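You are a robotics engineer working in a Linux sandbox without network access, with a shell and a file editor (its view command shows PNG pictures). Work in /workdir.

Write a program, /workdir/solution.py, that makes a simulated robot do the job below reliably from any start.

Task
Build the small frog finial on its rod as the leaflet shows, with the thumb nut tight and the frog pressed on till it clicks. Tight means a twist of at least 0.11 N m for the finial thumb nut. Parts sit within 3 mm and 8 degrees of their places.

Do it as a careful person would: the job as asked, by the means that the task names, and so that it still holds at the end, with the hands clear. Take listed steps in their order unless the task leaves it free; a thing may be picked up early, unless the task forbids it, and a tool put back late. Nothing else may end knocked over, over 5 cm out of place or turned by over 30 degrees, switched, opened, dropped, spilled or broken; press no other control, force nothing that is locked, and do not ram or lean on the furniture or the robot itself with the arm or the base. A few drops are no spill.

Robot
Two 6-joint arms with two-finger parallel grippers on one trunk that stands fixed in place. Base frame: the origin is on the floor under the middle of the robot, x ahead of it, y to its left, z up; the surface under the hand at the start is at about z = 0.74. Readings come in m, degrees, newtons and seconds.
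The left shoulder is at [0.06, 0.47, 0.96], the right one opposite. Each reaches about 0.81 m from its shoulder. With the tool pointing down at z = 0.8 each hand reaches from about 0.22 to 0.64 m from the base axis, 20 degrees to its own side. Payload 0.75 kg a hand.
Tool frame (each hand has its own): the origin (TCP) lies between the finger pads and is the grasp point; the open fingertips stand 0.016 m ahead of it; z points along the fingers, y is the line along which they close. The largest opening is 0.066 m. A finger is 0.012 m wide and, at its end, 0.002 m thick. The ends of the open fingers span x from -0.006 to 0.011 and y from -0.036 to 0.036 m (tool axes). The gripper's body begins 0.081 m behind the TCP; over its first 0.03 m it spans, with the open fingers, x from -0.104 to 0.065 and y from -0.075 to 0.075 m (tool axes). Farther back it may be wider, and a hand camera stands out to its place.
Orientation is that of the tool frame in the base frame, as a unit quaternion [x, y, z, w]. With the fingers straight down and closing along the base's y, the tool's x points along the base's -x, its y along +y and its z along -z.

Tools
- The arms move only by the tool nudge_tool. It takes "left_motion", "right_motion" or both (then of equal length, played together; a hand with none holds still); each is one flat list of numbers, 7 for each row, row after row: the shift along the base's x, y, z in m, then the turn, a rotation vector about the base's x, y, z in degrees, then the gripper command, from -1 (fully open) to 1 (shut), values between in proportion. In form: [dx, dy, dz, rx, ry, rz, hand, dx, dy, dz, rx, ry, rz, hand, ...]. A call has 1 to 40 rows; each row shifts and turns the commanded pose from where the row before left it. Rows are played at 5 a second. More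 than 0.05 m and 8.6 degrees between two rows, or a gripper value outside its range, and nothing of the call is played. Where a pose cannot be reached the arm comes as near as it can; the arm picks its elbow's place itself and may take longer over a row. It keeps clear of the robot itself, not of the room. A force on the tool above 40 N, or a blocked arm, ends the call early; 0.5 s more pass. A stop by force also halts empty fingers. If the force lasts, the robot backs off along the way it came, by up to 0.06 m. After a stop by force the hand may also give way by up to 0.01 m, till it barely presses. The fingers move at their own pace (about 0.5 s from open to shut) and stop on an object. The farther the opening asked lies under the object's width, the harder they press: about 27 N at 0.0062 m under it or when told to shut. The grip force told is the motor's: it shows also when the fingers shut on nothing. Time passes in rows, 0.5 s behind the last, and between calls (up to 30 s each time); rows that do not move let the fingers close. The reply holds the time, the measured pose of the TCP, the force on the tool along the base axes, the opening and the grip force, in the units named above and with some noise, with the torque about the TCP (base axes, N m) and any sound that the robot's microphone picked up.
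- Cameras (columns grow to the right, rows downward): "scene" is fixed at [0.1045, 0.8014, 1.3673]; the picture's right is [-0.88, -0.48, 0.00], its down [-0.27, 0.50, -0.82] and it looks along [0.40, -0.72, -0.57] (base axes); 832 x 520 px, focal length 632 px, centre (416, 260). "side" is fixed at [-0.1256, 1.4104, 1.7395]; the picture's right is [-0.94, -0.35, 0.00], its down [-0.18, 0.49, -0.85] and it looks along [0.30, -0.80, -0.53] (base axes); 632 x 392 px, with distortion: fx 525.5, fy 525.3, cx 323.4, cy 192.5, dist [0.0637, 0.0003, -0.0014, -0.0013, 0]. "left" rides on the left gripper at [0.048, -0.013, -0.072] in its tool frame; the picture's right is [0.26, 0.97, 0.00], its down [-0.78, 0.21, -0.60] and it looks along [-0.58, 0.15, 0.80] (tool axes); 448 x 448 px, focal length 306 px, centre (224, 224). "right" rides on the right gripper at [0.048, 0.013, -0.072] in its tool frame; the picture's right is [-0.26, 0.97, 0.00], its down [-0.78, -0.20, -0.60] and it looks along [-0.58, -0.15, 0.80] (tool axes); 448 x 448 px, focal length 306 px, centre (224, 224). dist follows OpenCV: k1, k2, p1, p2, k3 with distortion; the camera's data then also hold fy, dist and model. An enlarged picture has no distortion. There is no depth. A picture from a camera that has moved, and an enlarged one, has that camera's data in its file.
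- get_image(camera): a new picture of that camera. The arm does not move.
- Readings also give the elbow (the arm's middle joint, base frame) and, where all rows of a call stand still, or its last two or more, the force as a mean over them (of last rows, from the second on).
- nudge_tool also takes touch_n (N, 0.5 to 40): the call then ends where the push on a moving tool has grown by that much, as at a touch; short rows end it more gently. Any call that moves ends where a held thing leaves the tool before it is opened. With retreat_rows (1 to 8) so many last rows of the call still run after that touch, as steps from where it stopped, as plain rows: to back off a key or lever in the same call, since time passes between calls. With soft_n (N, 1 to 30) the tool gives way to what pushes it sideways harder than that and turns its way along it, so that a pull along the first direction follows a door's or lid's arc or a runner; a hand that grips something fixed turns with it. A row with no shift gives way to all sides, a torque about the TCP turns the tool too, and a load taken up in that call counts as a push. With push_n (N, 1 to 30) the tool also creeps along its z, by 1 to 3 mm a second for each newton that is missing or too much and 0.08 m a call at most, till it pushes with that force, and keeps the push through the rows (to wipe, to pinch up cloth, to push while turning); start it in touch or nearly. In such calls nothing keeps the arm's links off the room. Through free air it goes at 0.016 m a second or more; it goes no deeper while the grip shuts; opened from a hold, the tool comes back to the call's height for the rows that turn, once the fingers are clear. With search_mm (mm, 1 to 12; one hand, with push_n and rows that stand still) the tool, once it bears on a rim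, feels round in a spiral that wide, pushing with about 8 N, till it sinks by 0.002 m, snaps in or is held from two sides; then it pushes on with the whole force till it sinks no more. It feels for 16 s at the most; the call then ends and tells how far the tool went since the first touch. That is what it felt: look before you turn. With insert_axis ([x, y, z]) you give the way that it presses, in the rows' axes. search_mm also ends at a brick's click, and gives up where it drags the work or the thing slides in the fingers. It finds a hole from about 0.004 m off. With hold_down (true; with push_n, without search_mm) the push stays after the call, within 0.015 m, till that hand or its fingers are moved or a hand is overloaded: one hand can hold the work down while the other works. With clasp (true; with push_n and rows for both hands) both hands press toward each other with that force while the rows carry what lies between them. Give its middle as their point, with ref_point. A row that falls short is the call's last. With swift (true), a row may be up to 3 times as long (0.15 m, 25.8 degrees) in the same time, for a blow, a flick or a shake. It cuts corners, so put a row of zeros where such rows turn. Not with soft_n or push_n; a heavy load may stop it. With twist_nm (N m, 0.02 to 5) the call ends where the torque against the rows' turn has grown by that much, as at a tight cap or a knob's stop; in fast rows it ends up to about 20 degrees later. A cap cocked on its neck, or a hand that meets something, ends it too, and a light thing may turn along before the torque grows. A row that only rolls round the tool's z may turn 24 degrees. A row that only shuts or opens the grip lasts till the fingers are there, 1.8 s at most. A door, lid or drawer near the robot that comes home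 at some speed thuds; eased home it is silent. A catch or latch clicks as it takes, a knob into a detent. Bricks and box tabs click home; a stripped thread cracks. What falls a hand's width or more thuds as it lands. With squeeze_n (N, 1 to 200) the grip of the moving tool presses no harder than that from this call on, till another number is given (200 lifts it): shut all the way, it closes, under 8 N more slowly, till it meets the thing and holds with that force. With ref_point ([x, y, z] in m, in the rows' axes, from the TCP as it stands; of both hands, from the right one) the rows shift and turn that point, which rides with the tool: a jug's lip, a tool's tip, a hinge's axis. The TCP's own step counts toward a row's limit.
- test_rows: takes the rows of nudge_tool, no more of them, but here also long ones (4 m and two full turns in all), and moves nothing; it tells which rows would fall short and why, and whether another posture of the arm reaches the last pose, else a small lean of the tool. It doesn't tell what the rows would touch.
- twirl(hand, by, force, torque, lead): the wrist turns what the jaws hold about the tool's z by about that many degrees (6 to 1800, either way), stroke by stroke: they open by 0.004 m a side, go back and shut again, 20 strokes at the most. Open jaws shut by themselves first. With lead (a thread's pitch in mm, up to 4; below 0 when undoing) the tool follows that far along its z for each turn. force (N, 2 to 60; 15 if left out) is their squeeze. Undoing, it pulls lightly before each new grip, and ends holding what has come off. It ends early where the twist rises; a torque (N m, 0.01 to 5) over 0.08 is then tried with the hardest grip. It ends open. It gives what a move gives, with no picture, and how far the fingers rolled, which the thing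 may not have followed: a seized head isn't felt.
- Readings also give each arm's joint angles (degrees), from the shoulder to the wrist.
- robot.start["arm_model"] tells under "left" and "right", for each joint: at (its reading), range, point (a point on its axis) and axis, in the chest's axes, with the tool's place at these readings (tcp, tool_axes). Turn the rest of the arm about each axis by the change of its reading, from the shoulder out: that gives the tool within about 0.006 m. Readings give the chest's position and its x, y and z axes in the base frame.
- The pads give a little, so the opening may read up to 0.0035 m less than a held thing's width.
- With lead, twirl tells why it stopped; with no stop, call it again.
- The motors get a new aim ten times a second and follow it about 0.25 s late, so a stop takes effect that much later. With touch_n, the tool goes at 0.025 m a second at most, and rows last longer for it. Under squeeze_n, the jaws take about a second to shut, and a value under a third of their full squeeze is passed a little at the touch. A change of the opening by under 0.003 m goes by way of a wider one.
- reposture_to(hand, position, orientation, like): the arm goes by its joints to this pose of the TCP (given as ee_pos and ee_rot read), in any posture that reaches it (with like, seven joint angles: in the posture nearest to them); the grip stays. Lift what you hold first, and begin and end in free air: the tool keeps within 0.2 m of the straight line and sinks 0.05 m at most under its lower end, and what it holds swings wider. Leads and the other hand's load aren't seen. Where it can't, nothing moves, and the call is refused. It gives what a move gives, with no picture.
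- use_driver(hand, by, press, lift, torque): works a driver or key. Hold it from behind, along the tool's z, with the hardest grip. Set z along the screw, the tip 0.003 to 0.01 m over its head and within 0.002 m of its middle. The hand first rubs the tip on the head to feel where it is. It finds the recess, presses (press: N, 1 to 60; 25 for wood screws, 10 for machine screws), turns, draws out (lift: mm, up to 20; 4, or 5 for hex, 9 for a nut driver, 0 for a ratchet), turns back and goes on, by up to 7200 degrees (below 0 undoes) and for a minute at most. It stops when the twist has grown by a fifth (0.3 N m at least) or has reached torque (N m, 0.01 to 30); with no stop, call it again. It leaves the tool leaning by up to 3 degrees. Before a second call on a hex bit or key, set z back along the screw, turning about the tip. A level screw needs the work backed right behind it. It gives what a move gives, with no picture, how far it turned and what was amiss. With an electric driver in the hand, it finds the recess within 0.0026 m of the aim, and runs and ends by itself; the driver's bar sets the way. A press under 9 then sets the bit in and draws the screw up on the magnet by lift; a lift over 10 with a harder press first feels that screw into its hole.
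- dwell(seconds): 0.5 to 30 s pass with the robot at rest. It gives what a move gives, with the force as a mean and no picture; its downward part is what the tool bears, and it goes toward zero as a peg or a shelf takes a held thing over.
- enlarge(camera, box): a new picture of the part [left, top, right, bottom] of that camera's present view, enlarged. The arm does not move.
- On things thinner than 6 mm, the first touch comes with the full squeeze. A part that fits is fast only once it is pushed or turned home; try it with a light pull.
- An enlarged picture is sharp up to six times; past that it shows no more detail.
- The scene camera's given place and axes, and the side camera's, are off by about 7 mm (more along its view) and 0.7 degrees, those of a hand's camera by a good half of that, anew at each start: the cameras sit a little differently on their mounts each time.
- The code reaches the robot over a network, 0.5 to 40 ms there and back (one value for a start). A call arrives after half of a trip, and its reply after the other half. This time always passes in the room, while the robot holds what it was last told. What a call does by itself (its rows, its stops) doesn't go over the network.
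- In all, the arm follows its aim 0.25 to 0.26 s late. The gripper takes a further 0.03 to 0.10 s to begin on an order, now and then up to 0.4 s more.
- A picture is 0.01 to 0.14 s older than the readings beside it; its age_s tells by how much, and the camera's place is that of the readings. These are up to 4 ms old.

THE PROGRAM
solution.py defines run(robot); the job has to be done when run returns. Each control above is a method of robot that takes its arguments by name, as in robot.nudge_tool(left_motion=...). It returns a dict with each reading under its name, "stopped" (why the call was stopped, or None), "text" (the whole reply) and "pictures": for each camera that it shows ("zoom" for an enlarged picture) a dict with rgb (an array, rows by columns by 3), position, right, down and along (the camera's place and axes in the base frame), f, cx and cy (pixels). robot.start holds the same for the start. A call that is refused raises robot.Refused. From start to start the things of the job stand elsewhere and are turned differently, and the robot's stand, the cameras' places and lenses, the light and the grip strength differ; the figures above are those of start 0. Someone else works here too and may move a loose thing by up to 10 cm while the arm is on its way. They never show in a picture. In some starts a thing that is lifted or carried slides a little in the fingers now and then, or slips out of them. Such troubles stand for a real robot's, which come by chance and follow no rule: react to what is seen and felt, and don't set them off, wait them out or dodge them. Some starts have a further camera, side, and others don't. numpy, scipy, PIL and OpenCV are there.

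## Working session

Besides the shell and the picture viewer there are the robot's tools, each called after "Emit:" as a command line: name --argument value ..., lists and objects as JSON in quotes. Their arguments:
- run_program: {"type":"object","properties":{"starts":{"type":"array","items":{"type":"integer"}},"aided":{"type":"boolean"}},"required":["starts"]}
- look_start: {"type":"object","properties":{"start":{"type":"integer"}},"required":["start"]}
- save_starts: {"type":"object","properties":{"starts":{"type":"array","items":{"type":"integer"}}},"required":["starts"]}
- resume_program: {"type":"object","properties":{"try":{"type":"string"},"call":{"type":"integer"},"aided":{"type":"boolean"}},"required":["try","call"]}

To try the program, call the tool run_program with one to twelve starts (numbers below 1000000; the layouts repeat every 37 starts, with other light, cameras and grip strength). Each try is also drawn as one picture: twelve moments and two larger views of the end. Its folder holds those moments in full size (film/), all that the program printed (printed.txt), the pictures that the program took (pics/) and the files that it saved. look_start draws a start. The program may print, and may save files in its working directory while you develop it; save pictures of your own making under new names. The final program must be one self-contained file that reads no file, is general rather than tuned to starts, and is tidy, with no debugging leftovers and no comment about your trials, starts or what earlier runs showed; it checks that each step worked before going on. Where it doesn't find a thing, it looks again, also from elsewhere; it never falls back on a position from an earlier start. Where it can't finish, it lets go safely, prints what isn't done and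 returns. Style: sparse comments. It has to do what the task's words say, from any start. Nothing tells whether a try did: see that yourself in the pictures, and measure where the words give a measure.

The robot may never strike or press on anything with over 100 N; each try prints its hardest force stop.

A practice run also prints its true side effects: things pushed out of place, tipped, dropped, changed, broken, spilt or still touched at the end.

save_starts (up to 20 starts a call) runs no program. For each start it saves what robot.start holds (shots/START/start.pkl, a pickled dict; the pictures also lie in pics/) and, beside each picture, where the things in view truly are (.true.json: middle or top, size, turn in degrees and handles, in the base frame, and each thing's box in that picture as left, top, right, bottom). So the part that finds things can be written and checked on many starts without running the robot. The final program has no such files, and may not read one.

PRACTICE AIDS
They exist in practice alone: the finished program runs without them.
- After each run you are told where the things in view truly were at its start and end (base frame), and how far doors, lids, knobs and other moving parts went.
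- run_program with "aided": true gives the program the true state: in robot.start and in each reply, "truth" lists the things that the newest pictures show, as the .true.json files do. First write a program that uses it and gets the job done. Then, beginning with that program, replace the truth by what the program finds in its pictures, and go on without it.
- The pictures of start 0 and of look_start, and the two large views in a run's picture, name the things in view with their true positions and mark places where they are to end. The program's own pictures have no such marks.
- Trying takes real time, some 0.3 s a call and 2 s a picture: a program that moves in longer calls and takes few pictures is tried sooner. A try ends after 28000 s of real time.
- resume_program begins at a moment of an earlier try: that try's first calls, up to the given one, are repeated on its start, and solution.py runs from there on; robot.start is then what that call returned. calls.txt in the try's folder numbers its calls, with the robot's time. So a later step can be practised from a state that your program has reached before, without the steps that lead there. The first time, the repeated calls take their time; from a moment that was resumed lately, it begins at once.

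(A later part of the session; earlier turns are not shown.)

```bash
cd /workdir && cat src/j_job.py
```

```text
ORDER = [PLINTH, SPOOL, BEAD, CUP, BALL, COLLAR, NUT, PAD, FROG]
SEAT = dict(zip(ORDER, BOARD_Z + 0.02 + np.cumsum([0] + [part.height for part in ORDER[:-1]])))
ROD_TOP = BOARD_Z + FOOT.height
LEAD = 0.00125 / (2 * np.pi)
TIGHT = 0.22  # twice the twist asked, since the reading holds the joints' friction too
GRIP_LEVEL = {SPOOL: 0.027, CUP: 0.011, BALL: 0.025, FROG: 0.0106}
PAD_POINT = np.array([0.003, 0.0, 0.0095])
NUT_POINT = np.array([0.0, 0.0, 0.012])
TILTS = np.radians(np.arange(0, 51, 2.5))
PUTTING_SPOTS = np.array(list(itertools.product(np.arange(-0.135, 0.14, 0.0225), np.arange(-0.3, 0.31, 0.025), [BOARD_Z])))
# Places to look from with the left hand (x, y, heading, tilt); the right hand's are their mirror images.
STATIONS = [[(-0.16, 0.1, 0.0, 0.0), (-0.16, 0.33, 0.0, 0.0), (-0.05, 0.2, 1.2, 0.0),
             (-0.02, 0.26, 0.3, -0.2), (-0.04, 0.1, -0.4, 0.0), (-0.08, 0.26, -1.3, 0.3)],
            [(-0.12, 0.0, -0.9, 0.1), (-0.12, 0.2, 0.0, 0.3), (-0.14, 0.3, 1.0, 0.0),
             (0.04, 0.36, 0.0, 0.2), (0.05, 0.2, -0.5, 0.3), (0.02, 0.05, -0.8, 0.3)]]


def grip_on(part, place, heading, tilt):
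    """The tool's pose with its pads on the part's widest band and its fingertips just off the board."""
    axes = tool_axes(heading, tilt)
    level = max(GRIP_LEVEL.get(part, 0), 0.001 + 0.0051 * (np.cos(tilt) + abs(np.sin(tilt))))
    return pose(apply(place, [-0.0009 * (part is FROG), 0, level]) - axes @ PAD_POINT, axes)


def grip_cost(arm, T, gap, posts, limit=np.inf):
    """Cost of reaching down to T; infinite where it cannot be done, or not below that limit."""
    cost = strain(arm, T)
    if cost < limit:
        cost += strain(arm, raised(T, 0.065))
    free = room(arm, T, gap, posts) if cost < limit else 0
    return np.inf if free < 0.006 else cost + 3 * max(1 - free / 0.025, 0) ** 2


def opening(part):
    return min(2 * part.radius + 0.016, OPEN)


def cheapest(options):
    return min(options, key=lambda option: option[0])


def reaching(part, spot, ways):
    """The cheapest of those ways (cost, arm, tilt and more), with the strain of holding the part at that spot."""
    best = np.inf, *ways[0][1:]
    for cost, arm, tilt, *more in ways:
        if cost < best[0] and norm(spot - arm.shoulder()) < 0.63 + 0.2 * tilt:
            cost += strain(arm, grip_on(part, pose(spot), arm.heading(spot), tilt))
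            best = cheapest([best, (cost, arm, tilt, *more)])
    return best


class Job:
    """Keeps the places of the things on the board, the parts on the rod, and the load: arm, part, pose in the tool."""

    def __init__(self, robot):
        self.rig = Rig(robot)
        self.arms = list(self.rig.arms.values())
        self.places, self.built, self.to_do, self.failed_grips = {}, [], list(ORDER), []
        self.load, self.picked_from, self.left_at = None, None, np.eye(4)
        self.axes, self.nut_threaded = dict.fromkeys(ORDER, UP), False

    def on_rod(self, z, yaw=0.0):
        return pose([*self.places[FOOT][:2, 3], z], about(2, yaw))

    def posts(self, but=None):
        if FOOT not in self.places:
            return np.array([(0, 0, 1, ROD_TOP)])
        axis = self.places[FOOT][:2, 3]
        posts = [(*axis, FOOT.radius, SEAT[PLINTH]), (*axis, 0.004, ROD_TOP)]
        posts += [(*axis, part.radius, SEAT[part] + part.height) for part in self.built]
        return np.array(posts + [post(part, T) for part, T in self.places.items() if part not in (FOOT, but)])

    def go(self, arm, goal):
        carried = apply(self.load[2], self.load[1].cloud[::5]) if self.holds(arm) else None
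        for T in route(arm, goal, self.posts(), carried):
            stop = arm.glide(T)
            if stop:
                raise Trouble(f"the {arm.name} arm was stopped on its way ({stop})")

    def holds(self, arm):
        return self.load is not None and self.load[0] is arm

    def park(self, arm):
        point = arm.shoulder() + [0.27, -0.03 * arm.side, 0.1]
        if norm(arm.tool()[:3, 3] - point) > 0.04:
            self.go(arm, pose(point, tool_axes(arm.heading(point))))

    def travel(self, arm, goal):
        for other in self.arms:
            if other is not arm:
                self.park(other)
        self.go(arm, goal)

    def survey(self, arm, stations):
        views = []
        for x, y, heading, tilt in stations:
            self.travel(arm, overhead(arm, pose([x, y * arm.side, 1.01], tool_axes(heading * arm.side, tilt)), 0))
            views.append(arm.look())
        return views

    def get_bearings(self, arm, views):
        """Tie the arm to the board and its camera to its fingers, adding to the views."""
        for stations in STATIONS:
            for half in (stations[:3], stations[3:]):
                views += self.survey(arm, half)
                centre_board(self.arms, views)
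            if arm.fixes >= 4 and calibrate_fingers(arm, [view for view in views if view.arm is arm]):
                return
        raise Trouble(f"the {arm.name} hand does not make out the board and its own fingers")

    def take_stock(self, views, parts):
        """Update the places of the foot and of those parts, as far as the views show them."""
        found = {}
        for part in [FOOT] + parts:
            place = find_part(BASE if part is FOOT else part, views, found)
            if place is not None:
                found[part] = self.places[part] = place
            if part is FOOT and FOOT in self.places:
                for view in views:
                    view.covers = self.stack_shadows(view)

    def stack_shadows(self, view):
        return [shadow(part, self.on_rod(SEAT[part]), view) for part in self.built]

    def face(self, arm, point, distance, side=0.0):
        """Go to where the hand's camera sees that point just beyond the fingertips."""
        sight = arm.eye[:3, 3] + distance * unit(TIP - arm.eye[:3, 3])
        options = []
        for tilt, swing in itertools.product(np.arange(0, 1.2, 0.1), np.arange(-1.4, 1.5, 0.35)):
            axes = tool_axes(arm.heading(point) + swing, tilt)
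            T = pose(point - axes @ sight, axes)
            tight = max(1 - room(arm, T, OPEN, self.posts()) / 0.035, 0)
            awry = 0.5 * abs(tilt - 0.2) + (abs(side) + 0.2) * abs(swing - side)
            options.append((strain(arm, T) + 30 * tight + awry, T))
        self.travel(arm, cheapest(options)[1])

    def look_at(self, arm, point, distance, side=0.0):
        self.face(arm, point, distance, side)
        return arm.look()

    def covered(self, views):
        """The views, with everything whose place is known masked out."""
        for view in views:
            view.covers = self.stack_shadows(view) + [shadow(BASE if part is FOOT else part, T, view)
                                                      for part, T in self.places.items()]
        return views

    def seek(self, part, views):
        """Place the part, whichever way up it lies, by close looks at the spots where the views show its colour."""
        self.places.pop(part, None)
        for spot in likely_spots(part, self.covered(views), self.places):
            arm = min(self.arms, key=lambda arm: norm(arm.shoulder() - spot))
            close = [self.look_at(arm, spot + 0.01 * UP, 0.19, side) for side in (1.4, 0, -1.4)]
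            place = any_pose(part, spot, self.covered(close))
            if place is not None:
                self.places[part] = place
                if part in REVERSIBLE and self.ends_swapped(part, arm):
                    self.places[part] = flipped(part, place)
                self.axes[part] = self.places[part][:3, 2]
                break

    def ends_swapped(self, part, arm):
        """Tell the like ends of a part apart: by the countersink if that can be seen, else by the axis expected."""
        place = self.places[part]
        if part is NUT or not upright(place):
            return place[:3, 2] @ self.axes[part] < 0
        mouth = apply(place, part.height * UP)
        self.face(arm, mouth, 0.15, 0.7)
        return countersunk(arm.zoom(mouth), mouth)

    def refit(self, part, view, level, span):
        """Update the place of the part, which rests at that level, from a close view."""
        T = raised(self.places[part], level - self.places[part][2, 3])
        spans = [span, span, 0 if view.fixed else 0.002]
        T, share = fit_shape(part, T, [view], spans + [0, 0, 0.2 * (part is FROG)], spans)
        if share < (0.42 if upright(T) else 0.3):
            raise Trouble(f"the {part.name} is not seen where it was")
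        self.places[part] = T

    def free_arms(self):
        """The arms that hold nothing, the one whose hand is nearest to the rod first."""
        return sorted((arm for arm in self.arms if not self.holds(arm)),
                      key=lambda arm: norm((arm.tool() - self.on_rod(ROD_TOP))[:3, 3]))

    def see_foot(self, arm):
        view = self.look_at(arm, self.on_rod(BOARD_Z + 0.06)[:3, 3], 0.28)
        view.covers = self.stack_shadows(view)
        self.refit(FOOT, view, BOARD_Z, 0.008)
        view.covers = []
        return view

    def lowest(self, part, tilt):
        """How far down the rod the part can be carried before the rod's tip nears the palm."""
        grip = grip_on(part, np.eye(4), 0, tilt)
        return max(SEAT[part], ROD_TOP - apply(grip, PAD_POINT)[2] - (0.074 + PAD_POINT[2]) / np.cos(tilt))

    def threading(self, part, arm, tilt):
        """Cost and heading of the best way to bring the part over the rod with that tilt."""
        ahead = arm.heading(self.on_rod(0)[:3, 3])
        return min((sum(strain(arm, grip_on(part, self.on_rod(z), heading, tilt))
                        for z in (ROD_TOP + 0.026, self.lowest(part, tilt))), heading)
                   for heading in ahead + np.radians([0, -20, 20, -40, 40]))

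    def shunned(self, T):
        return 2 * sum(norm(T - failed) < 0.4 for failed in self.failed_grips)

    def gripping(self, part, place, arm, tilt, headings):
        """Cost and heading of the best grip on the upright part with that tilt."""
        best, posts = (np.inf, 0.0), self.posts(part)
        for heading in headings:
            T = grip_on(part, place, heading, tilt)
            best = min(best, (self.shunned(T) + grip_cost(arm, T, opening(part), posts, best[0]), heading))
        return best

    def headings(self, place, arm, across_knees):
        if across_knees:
            return yaw_of(place) + np.array([0, np.pi])
        return arm.heading(place[:3, 3]) + np.radians(np.arange(-165, 166, 15))

    def rod_costs(self, part):
        """The arms and tilts with which the part can go onto the rod, the cheapest first."""
        options = [(3 * tilt + 10 * max(tilt - 0.6, 0) + self.threading(part, arm, tilt)[0], arm, tilt)
                   for arm, tilt in itertools.product(self.arms, TILTS)]
        options = sorted((option for option in options if option[0] < np.inf), key=lambda option: option[0])
        if not options:
            raise Trouble("the rod is out of reach")
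        return options

    def plan(self, part, place, rod_costs, limit=np.inf):
        """Cost, arm, tilt and heading of the best grip from which the part can go straight onto the rod."""
        best = limit, None, 0.0, 0.0
        for cost, arm, tilt in rod_costs:
            if cost < best[0]:
                more, heading = self.gripping(part, place, arm, tilt, self.headings(place, arm, part is FROG))
                best = cheapest([best, (cost + more, arm, tilt, heading)])
        return best

    def plan_relay(self, part, rod_costs):
        """Cost of the grip that it leads to, grip, and new place for moving the part to a handier spot."""
        here, posts, grips, spots = self.places[part], self.posts(part), [], []
        for arm, tilt, across_knees in itertools.product(self.arms, TILTS, {False, part is FROG}):
            cost, heading = self.gripping(part, here, arm, tilt, self.headings(here, arm, across_knees))
            if cost < np.inf:
                grips.append((cost + 3 * tilt - 1.5 * across_knees, arm, tilt, heading))
        if not grips:
            raise Trouble(f"the {part.name} is out of reach")
        for spot in PUTTING_SPOTS:
            clear = apart(spot[None], posts) - part.radius
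            if clear > 0.01:
                giving, afar = reaching(part, spot, grips), norm(spot - rod_costs[0][1].shoulder())
                fixed = 0.5 * giving[0] + 60 * max(0.03 - clear, 0) + 3 * abs(afar - 0.47)
                spots.append((fixed + min(reaching(part, spot, rod_costs[::2])[0], 20 + 30 * afar), fixed, afar, spot, giving))
        best = np.inf, None
        for _, fixed, afar, spot, (_, arm, tilt, heading) in sorted(spots, key=lambda spot: spot[0])[:40]:
            for ahead in arm.heading(spot) + np.array([0, -0.5, 0.5, -1, 1, -1.5, 1.5]):
                place = pose(spot, about(2, yaw_of(here) + ahead - heading))
                cost = fixed + 0.5 * self.gripping(part, place, arm, tilt, [ahead])[0]
                if cost < best[0]:
                    after = self.plan(part, place, rod_costs, min(best[0] - cost, 20 + 30 * afar))[0]
                    if cost + after < best[0] - 0.01:
                        best = cost + after, (after, (arm, grip_on(part, here, heading, tilt)), place)
        if best[1] is None:
            raise Trouble(f"no spot is free for the {part.name}")
        return best[1]

    def plan_righting(self, part):
        """Arm and grip with the jaws' line level and square to the fallen part's axis, and the tilt that rights it."""
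        here, posts, best = self.places[part], self.posts(part), (np.inf,)
        axis, lean = here[:3, 2], lean_of(here)
        band = apply(here, part.middle if part is FROG else GRIP_LEVEL.get(part, part.height / 2) * UP)
        headings = np.arctan2(axis[1], axis[0]) + (ANGLES[::4] if lean > 3 else ANGLES[::36])
        for arm, heading, tilt in itertools.product(self.arms, headings, np.r_[TILTS, -TILTS]):
            axes = tool_axes(heading, tilt)
            T = pose(band - axes @ PAD_POINT, axes)
            tips = np.vstack([finger_corners(opening(part), side, 0) for side in (1, -1)])
            T = raised(T, max(0.001 - headroom(apply(T, tips)), 0))
            way = -np.sign(tilt + 1e-6) if lean > 3 else np.sign(axis @ about(2, heading)[:, 0])
            cost = abs(tilt) + 4 * abs(tilt + way * lean) + 2 * (tilt + way * lean < -1) + self.shunned(T)
            cost += grip_cost(arm, T, opening(part), posts, best[0] - cost)
            best = cheapest([best, (cost, arm, T, tilt + way * lean)])
        if best[0] == np.inf:
            raise Trouble(f"the fallen {part.name} cannot be gripped")
        return best[1:]

    def plan_release(self, part, arm, held, upright_tilt):
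        """Where to let the held part go, as near upright as the hand can lean, so that it settles onto its base."""
        posts, best = self.posts(part), (np.inf, None)
        spots = [(apart(spot[None], posts) - part.radius, spot) for spot in PUTTING_SPOTS[::3]]
< truncated lines 291-314 >
... arm, T):
        on_part, level = inv(self.places[part]) @ T, self.places[part][2, 3]

        def grip():
            return self.places[part] @ on_part

        self.failed_grips.append(T)
        self.travel(arm, raised(grip(), 0.065))
        self.refit(part, arm.look(), level, 0.008)
        arm.aim_gap(opening(part))
        above = post(part, self.places[part])[3] + 0.006 - apply(grip(), TIP)[2]
        arm.glide(raised(grip(), above), 0.06)
        self.refit(part, arm.look(), level, 0.004)
        arm.settle(raised(grip(), above), PAD_POINT, across=0.0012, along=0.004, tries=3)
        arm.glide(raised(grip(), 0.004), 0.03)
        if arm.settle(grip(), PAD_POINT, across=0.0015, along=0.0012, tries=3)[2] > 0.005:
            raise Trouble(f"the fingers do not get down beside the {part.name}")
        self.failed_grips.pop()
        lifted = raised(grip(), 0.065)
        arm.set_gap(0, squeeze_n=200)
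        held = inv(arm.tool()) @ self.places[part]
        held[1, 3] = 0
        self.load, self.picked_from = (arm, part, held), self.places.pop(part)
        arm.glide(lifted, 0.08)
        if arm.value("finger_gap") < 0.01:
            raise Trouble(f"the {part.name} is not in the hand")

    def put_down(self, place):
        arm, part, held = self.load
        T = place @ inv(held)
        self.travel(arm, raised(T, 0.065))
        arm.look()
        arm.glide(raised(T, 0.008), 0.05)
        arm.settle(raised(T, 0.004), held[:3, 3], across=0.003, along=0.0015, tries=2)
        arm.glide(raised(T, -0.001), 0.02, 0)
        self.let_go(post(part, place)[3] + 0.025)
        self.places[part] = place

    def let_go(self, height):
        arm, part, held = self.load
        self.load, self.left_at = None, arm.tool() @ held
        arm.set_gap(opening(part))
        arm.glide(raised(arm.tool(), max(height - apply(arm.tool(), TIP)[2], 0.01)), 0.08)
        arm.aim_gap(OPEN)

    def fetch(self, part):
        """Take the part in a grip that suits the rod, by way of a handier spot if need be; returns the tilt."""
        rod_costs = self.rod_costs(part)
        for _ in range(4):
            cost, arm, tilt, heading = self.plan(part, self.places[part], rod_costs)
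            if cost > rod_costs[0][0] + 1.5:
                after, how, place = self.plan_relay(part, rod_costs)
                if cost == np.inf or after < cost - 1.5:
                    self.pick(part, *how)
                    self.put_down(place)
                    continue
            self.pick(part, arm, grip_on(part, self.places[part], heading, tilt))
            self.in_hand(arm.look())
            return tilt
        raise Trouble(f"no good grip was found on the {part.name}")

    def in_hand(self, view):
        """Update the held part's pose in the tool."""
        arm, part, held = self.load
        tool = view.T @ inv(arm.eye)
        T, share = fit_shape(part, tool @ held, [view], [0.003] * 3 + [0.03] * 3, [0.005] * 3)
        if share < (0.3 if part is FROG else 0.45) or view.gap < 0.01:
            raise Trouble(f"the {part.name} is not seen in the hand as it was gripped")
        view.covers.append(shadow(part, T, view))
        self.load = arm, part, inv(tool) @ T

    def held_at(self):
        return self.load[0].tool() @ self.load[2]

    def over_rod(self, axes, z):
        """The tool's pose near those axes that has the held part upright on the rod's axis at height z."""
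        held = self.load[2]
        axes = turn(np.cross(axes @ held[:3, 2], UP)) @ axes
        return pose(self.on_rod(z)[:3, 3] - axes @ held[:3, 3], axes)

    def check_rod(self, view):
        """Whatever shows of the finial past the held part has to be where it was."""
        for part in self.built[::-1] + [FOOT]:
            T = self.on_rod(SEAT.get(part, BOARD_Z))
            T, share = fit_shape(part, T, [view], [0.001, 0.001, 0, 0, 0, 0], [0.003, 0.003, 0])
            if share > 0.42:
                return
            view.covers.append(shadow(part, T, view))
        raise Trouble("the foot is not seen where it was")

    def hover(self, axes):
        """Centre the held part just over the rod's tip."""
        arm = self.load[0]
        for _ in range(4):
            arm.glide(self.over_rod(axes, ROD_TOP + 0.006), 0.03)
            arm.settle(self.over_rod(axes, ROD_TOP + 0.005), self.load[2][:3, 3], along=0.003, tries=4)
            self.in_hand(arm.look())
            if norm((self.held_at() - self.on_rod(ROD_TOP))[:2, 3]) < 0.001:
                break

    def thread(self, tilt):
        """Bring the held part onto the rod's tip; returns the tool's axes there."""
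        arm, part, _ = self.load
        axes = tool_axes(self.threading(part, arm, tilt)[1], tilt)
        self.travel(arm, self.over_rod(axes, ROD_TOP + 0.022))
        for _ in range(4):
            view = arm.look()
            self.in_hand(view)
            self.check_rod(view)
            self.hover(axes)
            for depth in (0.007, 0.013):
                arm.glide(self.over_rod(axes, ROD_TOP - depth), 0.02, 0)
                if self.held_at()[2, 3] < ROD_TOP - 0.0045:
                    return axes
            arm.glide(self.over_rod(axes, ROD_TOP + 0.02), 0.04)
        raise Trouble(f"the {part.name} does not go onto the rod")

    def slide_down(self, axes, tilt):
        arm, part, _ = self.load
        end = SEAT[NUT] + 0.007 if part is NUT else self.lowest(part, tilt) + 0.001
        for z in [z for z in ROD_TOP - np.array([0.022, 0.04, 0.065]) if z > end + 0.004] + [end]:
            arm.glide(self.over_rod(axes, z), 0.03, 0)

    def press(self, axes):
        """Aim the held frog ever deeper, which the soft joints turn into a growing push, until it has clicked."""
        for depth in np.arange(0.015, 0.06, 0.004):
            self.load[0].glide(self.over_rod(axes, ROD_TOP - depth), 0.02, 0)
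            if self.rig.clicks:
                return self.load[0].glide(self.over_rod(axes, SEAT[FROG] - 0.002), 0.03, 0)
        raise Trouble("the frog does not click")

    def put_on(self, part):
        for _ in range(5):
            if part in self.places and not upright(self.places[part]):
                self.turn_up(part, *self.plan_righting(part))
        if part not in self.places or not upright(self.places[part]):
            raise Trouble(f"the {part.name} does not stand upright")
        tilt = self.fetch(part)
        self.rig.clicks = 0
        axes = self.thread(tilt)
        if part is FROG:
            self.press(axes)
        else:
            self.slide_down(axes, tilt)
        self.let_go(max(ROD_TOP, SEAT[part] + part.height) + 0.015)

    def seen_on_rod(self, part):
        """The part's pose on the rod, or None where neither hand sees it there."""
        for arm in self.free_arms():
            view = self.see_foot(arm)
            T = self.on_rod(SEAT[part] + 0.006 * (part is NUT), yaw_of(self.left_at))
            T, share = fit_shape(part, T, [view], [0.0005, 0.0005, 0.008, 0, 0, 0.1 * (part is FROG)], [0, 0, 0.008])
            if share > 0.4:
                return T
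        return None

    def rise_on_rod(self, part):
        T = self.seen_on_rod(part)
        if T is None:
            raise Trouble(f"the {part.name} is not seen on the rod")
        return T[2, 3] - SEAT[part]

    def take_off_nut(self):
        _, arm, tilt = self.rod_costs(NUT)[0]
        self.built.remove(NUT)
        self.places[NUT] = self.on_rod(SEAT[NUT])
        heading = self.threading(NUT, arm, tilt)[1]
        self.turn_up(NUT, arm, grip_on(NUT, raised(self.places[NUT], 0.001), heading, tilt), tilt)

    def rise_on_thread(self):
        """The nut's ends look alike, but upside down it drops past the thread; then it is taken off to be turned."""
        rise = self.rise_on_rod(NUT)
        self.nut_threaded |= rise > 0.003
        if not self.nut_threaded:
            self.take_off_nut()
            self.axes[NUT] = -UP
            raise Trouble("the thumb nut is upside down")
        return rise

    def nut_grip(self, arm, tilt, rise, roll=0.0, swing=0.0, point=NUT_POINT):
        middle = self.on_rod(SEAT[NUT] + rise + 0.0056 + 0.0035 * np.sin(tilt))[:3, 3]
        axes = tool_axes(arm.heading(middle) + swing, tilt, roll)
        return pose(middle - axes @ point, axes)

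    def see_nut(self, arm, rise):
        arm.play([], 2)
        T = self.on_rod(SEAT[NUT] + rise)
        T, share = fit_shape(NUT, T, [arm.look()], [0.001, 0.001, 0.0005, 0, 0, 0], [0.004, 0.004, 0.001])
        if share < 0.35:
            raise Trouble("the thumb nut is not seen between the fingers")
        self.places[FOOT][:2, 3] = T[:2, 3]
        return T[2, 3] - SEAT[NUT]

    def run_down(self, arm, tilt, rise):
        """Spin the nut nearly home by rolling the wrist, in strokes as short as the hand's tilt demands."""
        sweep = np.arcsin(0.174 / max(np.sin(tilt), 0.2))
        self.travel(arm, raised(self.nut_grip(arm, tilt, rise, -sweep), 0.035))
        arm.set_gap(0.036)
        arm.glide(raised(self.nut_grip(arm, tilt, rise, -sweep), 0.01), 0.04)
        for stroke in range(int(35 / sweep)):
            if stroke % int(1.2 / sweep) == 0:
                rise = self.see_nut(arm, rise)
            if rise - 2 * sweep * LEAD < 0.0006:
                return
            arm.settle(self.nut_grip(arm, tilt, rise, -sweep), NUT_POINT, across=0.001, along=0.0016, tries=5)
            arm.set_gap(0, squeeze_n=12)
            arm.roll(2 * sweep, 0.35)
            twist = arm.twist()
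            arm.set_gap(0.036)
            arm.roll(-2 * sweep, 0.4)
            rise -= 2 * sweep * LEAD
            if twist > 0.11 and rise < 0.002:
                return
        raise Trouble("the thumb nut does not run down its thread")

    def tighten(self, arm, tilt):
        """Turn on about the rod, in small steps with the full grip, until the twist is well over the one asked."""
        point, twists = NUT_POINT + [0.003, 0, 0], [0.0] * 6
        for _ in range(30):
            arm.glide(self.nut_grip(arm, tilt, 0.0005, 0, 0.27, point), 0.03)
            self.see_nut(arm, 0.0005)
            arm.settle(self.nut_grip(arm, tilt, 0, 0, 0.27, point), point, across=0.0008, along=0.0013)
            arm.set_gap(0, squeeze_n=200)
            gripped = apply(arm.tool(), point)
            for _ in range(6):
                arm.swing(-0.09, point)
                twists.append(arm.twist() / np.cos(tilt))
                if np.mean(twists[-2:]) > TIGHT or np.mean(twists[-6:]) > 0.75 * TIGHT:
                    return arm.set_gap(0.036)
                if norm((apply(arm.tool(), point) - gripped)[:2]) > 0.003:
                    break
            arm.set_gap(0.036)
        raise Trouble("the thumb nut does not get tight")

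    def screw(self, rise):
        _, arm, tilt = cheapest((3 * tilt + strain(arm, self.nut_grip(arm, tilt, rise)), arm, tilt)
                                for arm, tilt in itertools.product(self.arms, TILTS))
        self.run_down(arm, tilt, rise)
        self.tighten(arm, tilt)
        arm.glide(raised(arm.tool(), 0.045), 0.06)
        arm.aim_gap(OPEN)

    def seat(self, part):
        self.built = ORDER[:ORDER.index(part) + 1]
        if part is NUT:
            self.screw(self.rise_on_thread())
        rise = self.rise_on_rod(part)
        if rise > 0.0025:
            raise Trouble(f"the {part.name} stands {rise * 1000:.0f} mm above its seat")

    def withdraw(self, arm):
        """Lift the hand clear of everything; it keeps only a load that it still has."""
        arm.play([], 3)
        if self.holds(arm) and arm.value("finger_gap") < 0.01:
            self.load = None
        if not self.holds(arm):
            arm.set_gap(arm.value("finger_gap") + 0.012)
        if arm.tool()[2, 3] < 0.98:
            arm.glide(overhead(arm, arm.tool(), arm.tool()[2, 3] + 0.05), 0.05)
            self.park(arm)
        if not self.holds(arm):
            arm.aim_gap(OPEN)

    def recover(self, part, stations):
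        """Get clear, look the board over anew, set down what is still held, and find the part again."""
        for arm in self.arms:
            self.withdraw(arm)
        self.built = ORDER[:ORDER.index(part)]
        self.places.pop(part, None)
        views = [view for arm in self.free_arms() for view in self.survey(arm, stations)]
        self.take_stock(views, self.to_do[1:] if self.load else self.to_do)
        if self.load:
            arm = self.load[0]
            self.put_down(self.picked_from)
            self.withdraw(arm)
            views = [self.look_at(arm, self.picked_from[:3, 3], 0.26)]
        on_rod = None if part in self.places else self.seen_on_rod(part)
        if on_rod is None:
            self.seek(part, views)
            self.see_foot(self.free_arms()[0])
        elif part is FROG and not self.rig.clicks:
            self.places[part] = on_rod

    def mount(self, part):
        self.failed_grips = []
        for attempt in range(9):
            try:
                if attempt:
                    self.recover(part, STATIONS[(attempt - 1) % 2])
                if part in self.places:
                    self.put_on(part)
                return self.seat(part)
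            except Trouble as trouble:
                print(f"Attempt {attempt + 1} with the {part.name}: {trouble}.")
        raise Trouble(f"the {part.name} could not be fitted")

    def set_out(self):
        views = []
        for arm in self.arms:
            arm.locate(arm.view(self.rig.robot.start["pictures"][arm.name]))
        for arm in self.arms:
            self.get_bearings(arm, views)
        for attempt in range(3):
            if attempt:
                views = [view for arm in self.arms for view in self.survey(arm, STATIONS[attempt % 2])]
            self.take_stock(views, ORDER)
            for part in ORDER:
                if FOOT in self.places and part not in self.places:
                    self.seek(part, views)
            if all(part in self.places for part in [FOOT] + ORDER):
                break
        if FOOT not in self.places:
            raise Trouble("the foot is not found")
        self.see_foot(min(self.arms, key=lambda arm: norm(arm.shoulder() - self.on_rod(0)[:3, 3])))

    def build(self):
        self.set_out()
        while self.to_do:
            self.mount(self.to_do[0])
            self.to_do.pop(0)

    def leave(self):
        for arm in self.arms:
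            self.withdraw(arm)
        if self.load:
            self.put_down(self.picked_from)
        for arm in self.arms:
            self.park(arm)


def run(robot):
    job = Job(robot)
    for stage in (job.build, job.leave):
        try:
            stage()
        except Trouble as trouble:
            print(f"Gave up: {trouble}.")
    if job.to_do:
        print("Not done: " + ", ".join(part.name for part in job.to_do) + ".")
    else:
        print("The finial is built, with the thumb nut tight and the frog clicked on.")
```

```bash
cd /workdir && cat src/c_kin.py src/d_arm.py src/h_room.py
```

```text
SIDE = {"left": 1, "right": -1}
UPPER, KINK, FORE, HAND = 0.3059, np.arctan(0.2), 0.3, 0.2
LIMITS = np.radians([[-170, -98, 28, -170, 14, -168], [170, 66, 172, 170, 121, 168]])


def about(axis, angle):
    return turn(np.eye(3)[axis] * angle)


def tool_axes(heading, tilt=0.0, roll=0.0):
    """Fingers down, then leant forward by tilt towards heading, and rolled about themselves."""
    return about(2, heading) @ about(1, np.pi - tilt) @ about(2, roll)


class Kinematics:
    """Joints: waist, shoulder, elbow, forearm roll, wrist pitch, wrist roll."""

    def __init__(self, shoulder):
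        self.shoulder = np.asarray(shoulder, float)

    def forward(self, q):
        waist = about(2, q[0])
        fore = waist @ about(1, q[1] + q[2])
        R = fore @ about(2, q[3]) @ about(1, q[4]) @ about(2, q[5])
        elbow = self.shoulder + UPPER * (waist @ about(1, q[1] + KINK))[:, 2]
        return pose(elbow + FORE * fore[:, 2] + HAND * R[:, 2], R)

    def joints(self, T):
        d = T[:3, 3] - HAND * T[:3, 2] - self.shoulder
        span = norm(d)
        bend = np.arccos(np.clip((span ** 2 - UPPER ** 2 - FORE ** 2) / (2 * UPPER * FORE), -1, 1))
        upper = np.arctan2(np.hypot(*d[:2]), d[2]) - np.arctan2(FORE * np.sin(bend), UPPER + FORE * np.cos(bend))
        waist = np.arctan2(d[1], d[0])
        W = (about(2, waist) @ about(1, upper + bend)).T @ T[:3, :3]
        wrist = np.arctan2(W[1, 2], W[0, 2]), np.arccos(np.clip(W[2, 2], -1, 1)), np.arctan2(W[2, 1], -W[2, 0])
        return np.array([waist, upper - KINK, bend + KINK, *wrist])


PLAY = np.radians([0.1, 1.1, 0.15, 0.08, 0.1, 0.1])
STILL = np.radians([0.02, 0.1, 0.04, 0.15, 0.08, 0.5])
OPEN = 0.066


class Trouble(Exception):
    pass


class Arm:
    """One arm. Poses are true ones in the board's frame; a filter fed by the grid maps readings to them."""

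    def __init__(self, rig, name):
        self.rig, self.name, self.side = rig, name, SIDE[name]
        start = rig.robot.start
        self.kin = Kinematics(np.add(start["chest position"], start["arm_model"][name]["point"][1]))
        self.command = self.reading()
        self.grip = -1.0
        self.mount = inv(self.reading()) @ View(start["pictures"][name]).read
        self.eye = self.mount.copy()
        self.origin = np.array([0.46, 0.0, 0.0])
        self.errors = np.zeros(18)
        spread = [0.03, 0.03, 0.005, 0.004, 0.004, 0.03] + [0.012] * 3 + [0.04] * 3 + [0.004] * 3 + [0.008] * 3
        self.doubt = np.diag(np.square(spread))
        self.fixes, self.fixed_at, self.grey = 0, self.q(), None
        self.way, self.bias = np.zeros(6), np.zeros(6)

    def value(self, key):
        return self.rig.state[f"{self.name}_{key}"]

    def reading(self):
        return pose(self.value("ee_pos"), Rotation.from_quat(self.value("ee_rot")).as_matrix())

    def q(self):
        return self.kin.joints(self.reading())

    def camera_at(self, q, errors=None):
        x = self.errors if errors is None else errors
        return (pose(x[:3], turn(x[3:6])) @ pose(-self.origin) @ self.kin.forward(q + x[6:12])
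                @ pose(x[12:15], turn(x[15:])) @ self.mount)

    def tool(self, q=None):
        return self.camera_at(self.q() if q is None else q) @ inv(self.eye)

    def joints_for(self, T):
        x = self.errors
        flange = (pose(self.origin) @ inv(pose(x[:3], turn(x[3:6]))) @ T @ self.eye @ inv(self.mount)
                  @ inv(pose(x[12:15], turn(x[15:]))))
        return self.kin.joints(flange) - x[6:12]

    def shoulder(self):
        return apply(pose(self.errors[:3], turn(self.errors[3:6])), self.kin.shoulder - self.origin)

    def heading(self, point):
        d = np.asarray(point)[:2] - self.shoulder()[:2]
        return np.arctan2(d[1], d[0])

    def view(self, picture):
        view = View(picture)
        view.q = self.kin.joints(view.read @ inv(self.mount))
        view.T, view.arm, view.gap = self.camera_at(view.q), self, self.value("finger_gap")
        view.grey, view.fixed = self.grey, False
        return view

    def look(self):
        view = self.view(self.rig.robot.get_image(camera=self.name)["pictures"][self.name])
        self.locate(view)
        return view

    def zoom(self, point):
        middle = np.clip(self.look().project(point), 40, 408).astype(int)
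        box = np.r_[middle - 37, middle + 37].tolist()
        return self.view(self.rig.robot.enlarge(camera=self.name, box=box)["pictures"]["zoom"])

    def locate(self, view):
        """Correct the arm's model by the grid in this view."""
        grey = board_colour(view)
        if grey is None:
            return
        view.grey = grey
        found = fit_grid(view, 7.5 if self.fixes < 1 else 4.5 if self.fixes < 4 else 1.5)
        if found is None:
            return
        T, info = found
        travel = min(norm(view.q - self.fixed_at), 1.0) + 0.05
        doubt = self.doubt + np.diag(np.r_[np.zeros(12), [0.0004] * 3, [0.001] * 3] ** 2) * travel
        noise = 0.5 * inv(info + np.eye(6)) + np.diag(np.r_[[5e-5] * 3, [2e-4] * 3] ** 2)
        x = self.errors
        for _ in range(3):
            at = self.camera_at(view.q, x)
            H = np.array([difference(self.camera_at(view.q, x + e), at) / 1e-5 for e in np.eye(18) * 1e-5]).T
            miss = difference(T, at) + H @ (x - self.errors)
            weight = inv(H @ doubt @ H.T + noise)
            x = self.errors + doubt @ H.T @ weight @ miss
        if miss @ weight @ miss > 150:
            return
        self.errors, self.doubt = x, doubt - doubt @ H.T @ weight @ H @ doubt
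        self.fixes, self.fixed_at, self.grey = self.fixes + 1, view.q, grey
        view.T, view.fixed = self.camera_at(view.q), True

    def play(self, poses, rest=0, **options):
        """Send commanded poses (base frame) as rows; returns why they were cut short, or None."""
        poses = [self.command] + list(poses)
        poses += [poses[-1]] * rest
        for first in range(0, len(poses) - 1, 40):
            part = poses[first:first + 41]
            steps = [difference(b, a) for a, b in zip(part, part[1:])]
            rows = [float(v) for d in steps for v in (*d[:3], *np.degrees(d[3:]), self.grip)]
            reply = self.rig.call("nudge_tool", **{f"{self.name}_motion": rows}, **options)
            self.command = part[-1]
            if reply["stopped"] or "out of reach" in reply["text"]:
                self.command, self.way = self.reading(), np.zeros(6)
                self.rig.call("reposture_to", hand=self.name, position=self.value("ee_pos"),
                              orientation=self.value("ee_rot"), like=self.value("joint angles"))
                return reply["stopped"] or "out of reach"
        return None

    def path(self, start, T, speed):
        """Joint angles that take the tool straight from start to T, easing in and out."""
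        q0, q1 = self.joints_for(start), self.joints_for(T)
        n = int(max(norm(T[:3, 3] - start[:3, 3]) / (speed / 5), np.abs(q1 - q0).max() / 0.09) * 1.4) + 1
        path = [q0]
        for s in np.linspace(0, 1, n + 1)[1:]:
            s -= 0.4 * np.sin(2 * np.pi * s) / (2 * np.pi)
            axes = self.tool(q0 + s * (q1 - q0))[:3, :3]
            path.append(self.joints_for(pose(start[:3, 3] + s * (T[:3, 3] - start[:3, 3]), axes)))
        return path

    def follow(self, path, learn=1.0):
        """Go along the path with each joint's command leading by its play, and learn that share of the sag."""
        anchor, poses = path[0], [self.command]
        for q in path[1:]:
            moving = np.abs(q - anchor) > STILL
            self.way = np.where(moving, np.sign(q - anchor), self.way)
            anchor = np.where(moving, q, anchor)
            goal = self.kin.forward(np.clip(q + self.bias + self.way * PLAY, *(LIMITS + [[-0.09], [0.05]])))
            step = difference(goal, poses[-1])
            parts = int(max(norm(step[:3]) / 0.048, norm(step[3:]) / 0.145)) + 1
            poses += [moved(poses[-1], step * (k + 1) / parts) for k in range(parts)]
        stop = self.play(poses[1:], 1)
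        if not stop:
            sag = np.clip(self.kin.joints(self.command) - self.q() - self.way * PLAY, -0.06, 0.06)
            self.bias += learn * (sag - self.bias)
        return stop

    def glide(self, T, speed=0.15, learn=1.0):
        return self.follow(self.path(self.tool(), T, speed), learn)

    def solve(self, T, point, joints):
        """Joint angles that have that point of the tool where T has it, changing only those joints."""
        def miss(q):
            now = self.tool(q)
            return np.r_[apply(now, point) - apply(T, point), 0.01 * difference(now, T)[3:]]

        q, free = self.q(), np.eye(6)[joints]
        for _ in range(3):
            J = np.array([(miss(q + 1e-5 * e) - miss(q)) / 1e-5 for e in free]).T
            q = q - np.linalg.lstsq(J, miss(q), rcond=None)[0] @ free
        return q

    def edge(self, T, point):
        """Bring that point of the tool to where T has it, sparing the shoulder, whose play is the widest."""
        q = self.solve(T, point, [0, 2, 4, 5])
        if norm(difference(self.tool(q), T)[3:]) > 0.06 or q[2] < LIMITS[0, 2] - 0.06:
            return self.glide(T, 0.03)
        self.way[1] = 0
        rows = 3 + int(norm(apply(self.tool(), point) - apply(T, point)) / 0.004)
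        return self.follow(np.linspace(self.q(), q, rows), 0.6)

    def swing(self, angle, point):
        """Turn the command a little about the upright through that point of the tool."""
        pivot = apply(self.tool(), point)
        goal = pose(pivot, about(2, angle)) @ pose(-pivot) @ self.tool()
        step = self.solve(goal, point, [0, 2, 3, 4, 5]) - self.q()
        way = np.where(np.abs(step) > STILL, np.sign(step), self.way)
        step, self.way = step + (way - self.way) * PLAY, way
        return self.play([self.kin.forward(self.kin.joints(self.command) + step)])

    def settle(self, T, point, across=0.0006, along=0.001, tries=6):
        """Edge on until that point of the tool is where T has it; returns what is left."""
        for attempt in range(tries + 1):
            miss = apply(self.tool(), point) - apply(T, point)
            if attempt == tries or (norm(miss[:2]) < across and abs(miss[2]) < along):
                return miss
            self.edge(T, point)

    def set_gap(self, gap, **options):
        self.aim_gap(gap)
        return self.play([], 2, **options)

    def aim_gap(self, gap):
        self.grip = float(np.clip(1 - 2 * gap / OPEN, -1, 1))

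    def roll(self, angle, step):
        """Roll about the tool's own axis by that angle, in rows of that step; the other joints rest."""
        n = int(abs(angle) / step + 0.99)
        return self.play([self.command @ pose([0, 0, 0], about(2, angle * (k + 1) / n)) for k in range(n)])

    def twist(self):
        """The torque with which the hand turns clockwise about its axis."""
        return -float(np.dot(self.value("wrist_torque"), self.reading()[:3, 2]))


class Rig:
    def __init__(self, robot):
        self.robot, self.state, self.clicks = robot, robot.start, 0
        self.arms = {name: Arm(self, name) for name in SIDE}

    def call(self, control, **arguments):
        try:
            self.state = getattr(self.robot, control)(**arguments)
        except self.robot.Refused as refusal:
            raise Trouble(f"{control} was refused: {refusal}")
        self.clicks += "click" in self.state["text"] or "snap" in self.state["text"]
        return self.state


def block(*spans):
    axes = [np.linspace(a, b, int((b - a) / 0.015) + 2) for a, b in spans]
    return np.array(np.meshgrid(*axes)).reshape(3, -1).T


PALM = np.vstack([block((-0.03, 0.03), (-0.075, 0.075), (-0.11, -0.081)),
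                  block((-0.112, -0.03), (-0.024, 0.024), (-0.125, -0.092)),
                  block((0.03, 0.07), (-0.035, 0.035), (-0.1, -0.067))])
LINK_RADIUS = 0.038
PLATFORM_EDGE = np.array([0.1, 0.0, -0.135])  # from the shoulder
EASE = np.array([0.2, 0.2, 0.44, 0.2, 0.2, 0.2])


def ground(points):
    return np.where(np.all(np.abs(points[..., :2]) < BOARD_HALF, -1), BOARD_Z, TABLE_Z)


def headroom(points):
    return np.min(points[:, 2] - ground(points))


def post(part, T):
    """The upright cylinder round the part: x, y, radius, top."""
    points, middle = apply(T, part.cloud), apply(T, part.middle)[:2]
    return np.r_[middle, norm(points[:, :2] - middle, axis=1).max(), points[:, 2].max()]


def apart(points, posts):
    """Least distance of the points from upright cylinders given as x, y, radius, top."""
    side = norm(points[:, None, :2] - posts[:, :2], axis=2) - posts[:, 2]
    return np.hypot(np.maximum(side, 0), np.maximum(points[:, None, 2] - posts[:, 3], 0)).min()


def room(arm, T, gap, posts, load=None):
    """How far the arm, with its tool at T, and what it holds stay from posts, board, leaflet and platform."""
    fingers = [finger_corners(gap, side, back) for side in (1, -1) for back in np.arange(0, 0.09, 0.012)]
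    fingers = apply(T, np.vstack(fingers + ([] if load is None else [load])))
    palm, wrist = apply(T, PALM), apply(T, [0, 0, -HAND])
    q = arm.joints_for(T)
    elbow = arm.shoulder() + UPPER * (about(2, q[0]) @ about(1, q[1] + KINK))[:, 2]
    links = np.vstack([np.linspace(apply(T, [0, 0, -0.13]), wrist, 5), np.linspace(wrist, elbow, 16)])
    leaflet = np.min(0.2 + 0.5 * (palm[:, 2] - BOARD_Z) - palm[:, 0])
    hand, arm_links = (np.min((points - arm.shoulder() - PLATFORM_EDGE)[:, ::2].max(1)) for points in (palm, links))
    return min(apart(fingers, posts), apart(palm, posts) - 0.005, min(apart(links, posts), arm_links) - LINK_RADIUS,
               palm[:, 2].min() - BOARD_Z, leaflet, hand)


def strain(arm, T):
    """A cost that grows as the joints near their limits, and is infinite beyond them."""
    q = arm.joints_for(T)
    spare = np.minimum(q - LIMITS[0], LIMITS[1] - q)
    return np.inf if spare.min() < 0 else np.sum(np.maximum(1 - spare / EASE, 0) ** 2) + 0.1 * abs(q[3]) + 0.05 * abs(q[5])


def overhead(arm, T, height):
    """T at that height or more, drawn towards the shoulder and eased until it is in reach."""
    T = raised(T, max(height - T[2, 3], 0))
    back = unit((arm.shoulder() - T[:3, 3]) * [1, 1, 0])
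    for _ in range(30):
        if arm.joints_for(T)[2] > LIMITS[0, 2] + 0.1:
            break
        T = pose(T[:3, 3] + 0.01 * back, T[:3, :3])
    return arm.tool(np.clip(arm.joints_for(T), *LIMITS))


def route(arm, goal, posts, load=None):
    """Poses to pass on a free way to the goal."""
    start, gap = arm.tool(), arm.value("finger_gap")
    need = min(0.025, *(room(arm, T, gap, posts, load) - 0.004 for T in (start, goal)))
    best = -1, None
    for height in (0.0, 0.88, 1.0, 1.04):
        a, b = overhead(arm, start, height), overhead(arm, goal, height)
        heading = arm.heading((a[:3, 3] + b[:3, 3]) / 2)
        home = pose(np.r_[(arm.shoulder() + about(2, heading) @ [0.38, 0, 0])[:2], max(height, 0.9)], tool_axes(heading))
        for via in ([a], [b], [a, b], [a, home, b]):
            stops = [start] + [T for T in via if min(norm(T - start), norm(T - goal)) > 0.001] + [goal]
            path = [q for T0, T1 in zip(stops, stops[1:]) for q in arm.path(T0, T1, 0.15)[1:]]
            if np.all((np.array(path) > LIMITS[0] - 0.1) & (np.array(path) < LIMITS[1] + 0.03)):
                free = min(room(arm, arm.tool(q), gap, posts, load) for q in path)
                if free >= need:
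                    return stops[1:]
                best = max(best, (free, stops[1:]), key=lambda option: option[0])
    if best[0] < 0.5 * need:
        raise Trouble(f"no free way was found for the {arm.name} arm")
    return best[1]
```

```bash
cd /workdir && sed -i 's/\[170, 66, 172, 170, 121, 168\]/[170, 68, 172, 170, 121, 168]/' src/c_kin.py && dev/b.sh dev/dbg.py && cat dev/dbg.py && sed -n 286,318p src/j_job.py
```

```text
import pickle, sys, time, base64, traceback
np.set_printoptions(suppress=True,linewidth=200,precision=1)
KEEP=[]; OUT=[]; RIG=[None]; NCALL=[0]; JOB=[None]
def log(*a): OUT.append(f"{NCALL[0]:4d} {RIG[0].state['time'] if RIG[0] else 0:7.1f} "+' '.join(str(round(float(x),3)) if isinstance(x,(float,np.floating)) else str(x) for x in a))
def keep(v):
    if not hasattr(v,'idx'):
        v.idx=len(KEEP); KEEP.append(dict(jpg=cv2.imencode('.jpg',v.rgb.astype(np.uint8),[1,96])[1],f=v.f,c=v.c,gap=v.gap,arm=v.arm.name,mount=v.arm.mount,fits=[],call=NCALL[0],v=v))
    return v.idx
def dump():
    for k in KEEP:
        v=k.pop('v',None)
        if v is not None: k.update(T=v.T,fixed=v.fixed,grey=v.grey,eye=v.arm.eye,covers=v.covers)
    pickle.dump(KEEP,open('keep.pkl','wb')); open('log.txt','w').write('\n'.join(OUT)+'\n')
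def slim():
    for k in KEEP[:-30]:
        v=k.pop('v',None)
        if v is not None: k.update(T=v.T,fixed=v.fixed,grey=v.grey,eye=v.arm.eye,covers=v.covers)
_call=Rig.call
def call2(self,control,**k):
    RIG[0]=self; NCALL[0]+=1; r=_call(self,control,**k)
    extra=[l for l in r['text'].split('\n') if l.strip() and not l.startswith(('left_','right_','chest','time','left joints','right joints'))]
    if control!='get_image' and (extra or r['stopped']): log('   REPLY',control,r['stopped'],extra)
    return r
Rig.call=call2
_look=Arm.look
def look2(self):
    v=_look(self); keep(v); slim()
    if not v.fixed: log('   nofix',v.idx)
    return v
Arm.look=look2
_fit=fit_shape; FITS=[]
def fit_shape(shape,T,views,spread,span=None):
    R,share=_fit(shape,T,views,spread,span); who=sys._getframe(1).f_code.co_name
    if who=='any_pose': FITS.append((round(share,2),round(np.degrees(lean_of(R)))))
    if who not in('try_spot','any_pose','<listcomp>','<genexpr>'):
        i=keep(views[0]); KEEP[i]['fits'].append((shape.name,R)); d=difference(R,T)
        log('   fit',who,shape.name,f'[{i}]',round(share,2),d[:3]*1e3,np.degrees(d[3:]),'gap',round(views[0].gap*1e3,1))
    return R,share
_try=try_spot
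def try_spot(part,spot,views):
    r=_try(part,spot,views); log('   option',part.name,round(r[1],2),r[0][:2,3]*1e3,round(np.degrees(yaw_of(r[0])))); return r
_any=any_pose
BEST=[None]
def any_pose(part,spot,views):
    FITS.clear(); T=_any(part,spot,views); BEST[0]=sorted(FITS)[::-1][:4]; log('   any_pose',part.name,spot*1e3,[keep(v) for v in views],None if T is None else (T[:3,3]*1e3,round(np.degrees(lean_of(T)))),BEST[0])
    if T is not None:
        for v in views: KEEP[v.idx]['fits'].append((part.name,T))
    return T
def show(x):
    if isinstance(x,(Turned,Figure,Arm)): return x.name
    if isinstance(x,np.ndarray): return str(x[:3,3]*1e3) if x.shape==(4,4) else '' if x.ndim>1 else str(x)
    if isinstance(x,(float,np.floating)): return str(round(float(x),4))
    if isinstance(x,tuple): return '('+' '.join(map(show,x))+')'
    return '' if isinstance(x,(list,View)) else str(x)
def traced(name,ck=False):
    f=getattr(Job,name)
    def g(self,*a):
        JOB[0]=self
        if ck: ckpt(self,name+'_'+'_'.join(show(x).split()[-1] for x in a[:1] if not isinstance(x,Arm)))
        log(name,*map(show,a))
        try: r=f(self,*a)
        except Trouble as e: log('TROUBLE in',name,e); raise
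        if r is not None and show(r): log('  ->',name,show(r))
        return r
    setattr(Job,name,g)
for n in 'seek ends_swapped turn_up seen_on_rod plan_righting plan_release pick put_down plan_relay thread press slide_down let_go rise_on_rod run_down tighten recover withdraw take_stock leave hover'.split(): traced(n)
traced('mount',True)
_twist=Arm.twist
def twist2(self):
    t=_twist(self); log('   twist',t,'F',np.array(self.value('wrist_force')),'gap',self.value('finger_gap')*1e3); return t
Arm.twist=twist2
_glide=Arm.glide
def glide2(self,T,speed=0.15,learn=1.0):
    r=_glide(self,T,speed,learn)
    if not learn: log('   push miss',(self.tool()-T)[:3,3]*1e3,'F',np.array(self.value('wrist_force')))
    return r
Arm.glide=glide2
PN={p.name:p for p in ORDER+[FOOT]}
def ckpt(J,name):
    A={n:{k:v for k,v in a.__dict__.items() if k not in('rig','kin')}|{'sh':a.kin.shoulder} for n,a in J.rig.arms.items()}
    d=dict(arms=A,places={p.name:T for p,T in J.places.items()},built=[p.name for p in J.built],to_do=[p.name for p in J.to_do],n=NCALL[0],state={k:v for k,v in J.rig.state.items() if k!='pictures'},left_at=J.left_at)
    pickle.dump(d,open(name+'.pkl','wb'))
def restore(robot,d):
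    J=Job.__new__(Job); J.rig=rig=Rig.__new__(Rig); rig.robot=robot; rig.state=d['state']|dict(robot.start); rig.arms={}; rig.clicks=0; J.load=J.picked_from=None; J.failed_grips=[]; J.axes=dict.fromkeys(ORDER,UP); J.nut_threaded=False; J.left_at=d['left_at']; NCALL[0]=d['n']; RIG[0]=rig
    for n,x in d['arms'].items():
        a=Arm.__new__(Arm); a.__dict__.update(x); a.rig=rig; a.kin=Kinematics(x['sh']); rig.arms[n]=a
    J.arms=list(rig.arms.values()); J.places={PN[k]:T for k,T in d['places'].items()}; J.built=[PN[k] for k in d['built']]; J.to_do=[PN[k] for k in d['to_do']]
    return J
_run=run
def run(robot):
    t=time.time()
    try:
        if 'CK' in globals():
            global Job
            J=restore(robot,CK); J.set_out=lambda:None; J0=Job
            class Job(J0):
                def __new__(c,*a): return J
        _run(robot)
    except Exception: traceback.print_exc(file=sys.stdout)
    finally:
        dump(); print('calls',NCALL[0],'time',RIG[0].state['time'],'cpu',round(time.process_time()),'real',round(time.time()-t))

    def plan_release(self, part, arm, held, upright_tilt):
        """Where to let the held part go, as near upright as the hand can lean, so that it settles onto its base."""
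        posts, best = self.posts(part), (np.inf, None)
        spots = [(apart(spot[None], posts) - part.radius, spot) for spot in PUTTING_SPOTS[::3]]
        for tilt in np.clip(upright_tilt, -1.4, 1.4) - np.sign(upright_tilt) * np.arange(0, 0.7, 0.05):
            T = pose([0, 0, 0], tool_axes(0, tilt))
            low, palm = apply(T @ held, part.cloud)[:, 2].min(), apply(T, PALM)[:, 2].min()
            drop = max(low - palm + 0.012, 0)
            lean = abs(upright_tilt - tilt)
            for (clear, spot), heading in itertools.product(spots, ANGLES[::6]):
                cost = 4 * lean + 30 * max(lean - 1.2, 0) + 70 * drop + 40 * max(0.03 + 0.03 * lean - clear, 0)
                if clear > 0.015 and cost < best[0]:
                    T = pose(spot + (drop - low) * UP, tool_axes(heading, tilt))
                    cost += 4 * abs(spot[0]) + grip_cost(arm, T, opening(part), posts, best[0] - cost)
                    best = cheapest([best, (cost, T @ held)])
        if best[1] is None:
            raise Trouble(f"no spot is free for the {part.name}")
        return best[1]

    def turn_up(self, part, arm, grip, upright_tilt):
        place = self.plan_release(part, arm, inv(grip) @ self.places[part], upright_tilt)
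        self.pick(part, arm, grip)
        self.put_down(place)
        self.axes[part] = place[:3, 2]
        self.withdraw(arm)
        self.seek(part, [self.look_at(arm, apply(place, part.middle), 0.26)])

    def pick(self, part, arm, T):
        on_part, level = inv(self.places[part]) @ T, self.places[part][2, 3]

        def grip():
            return self.places[part] @ on_part
```

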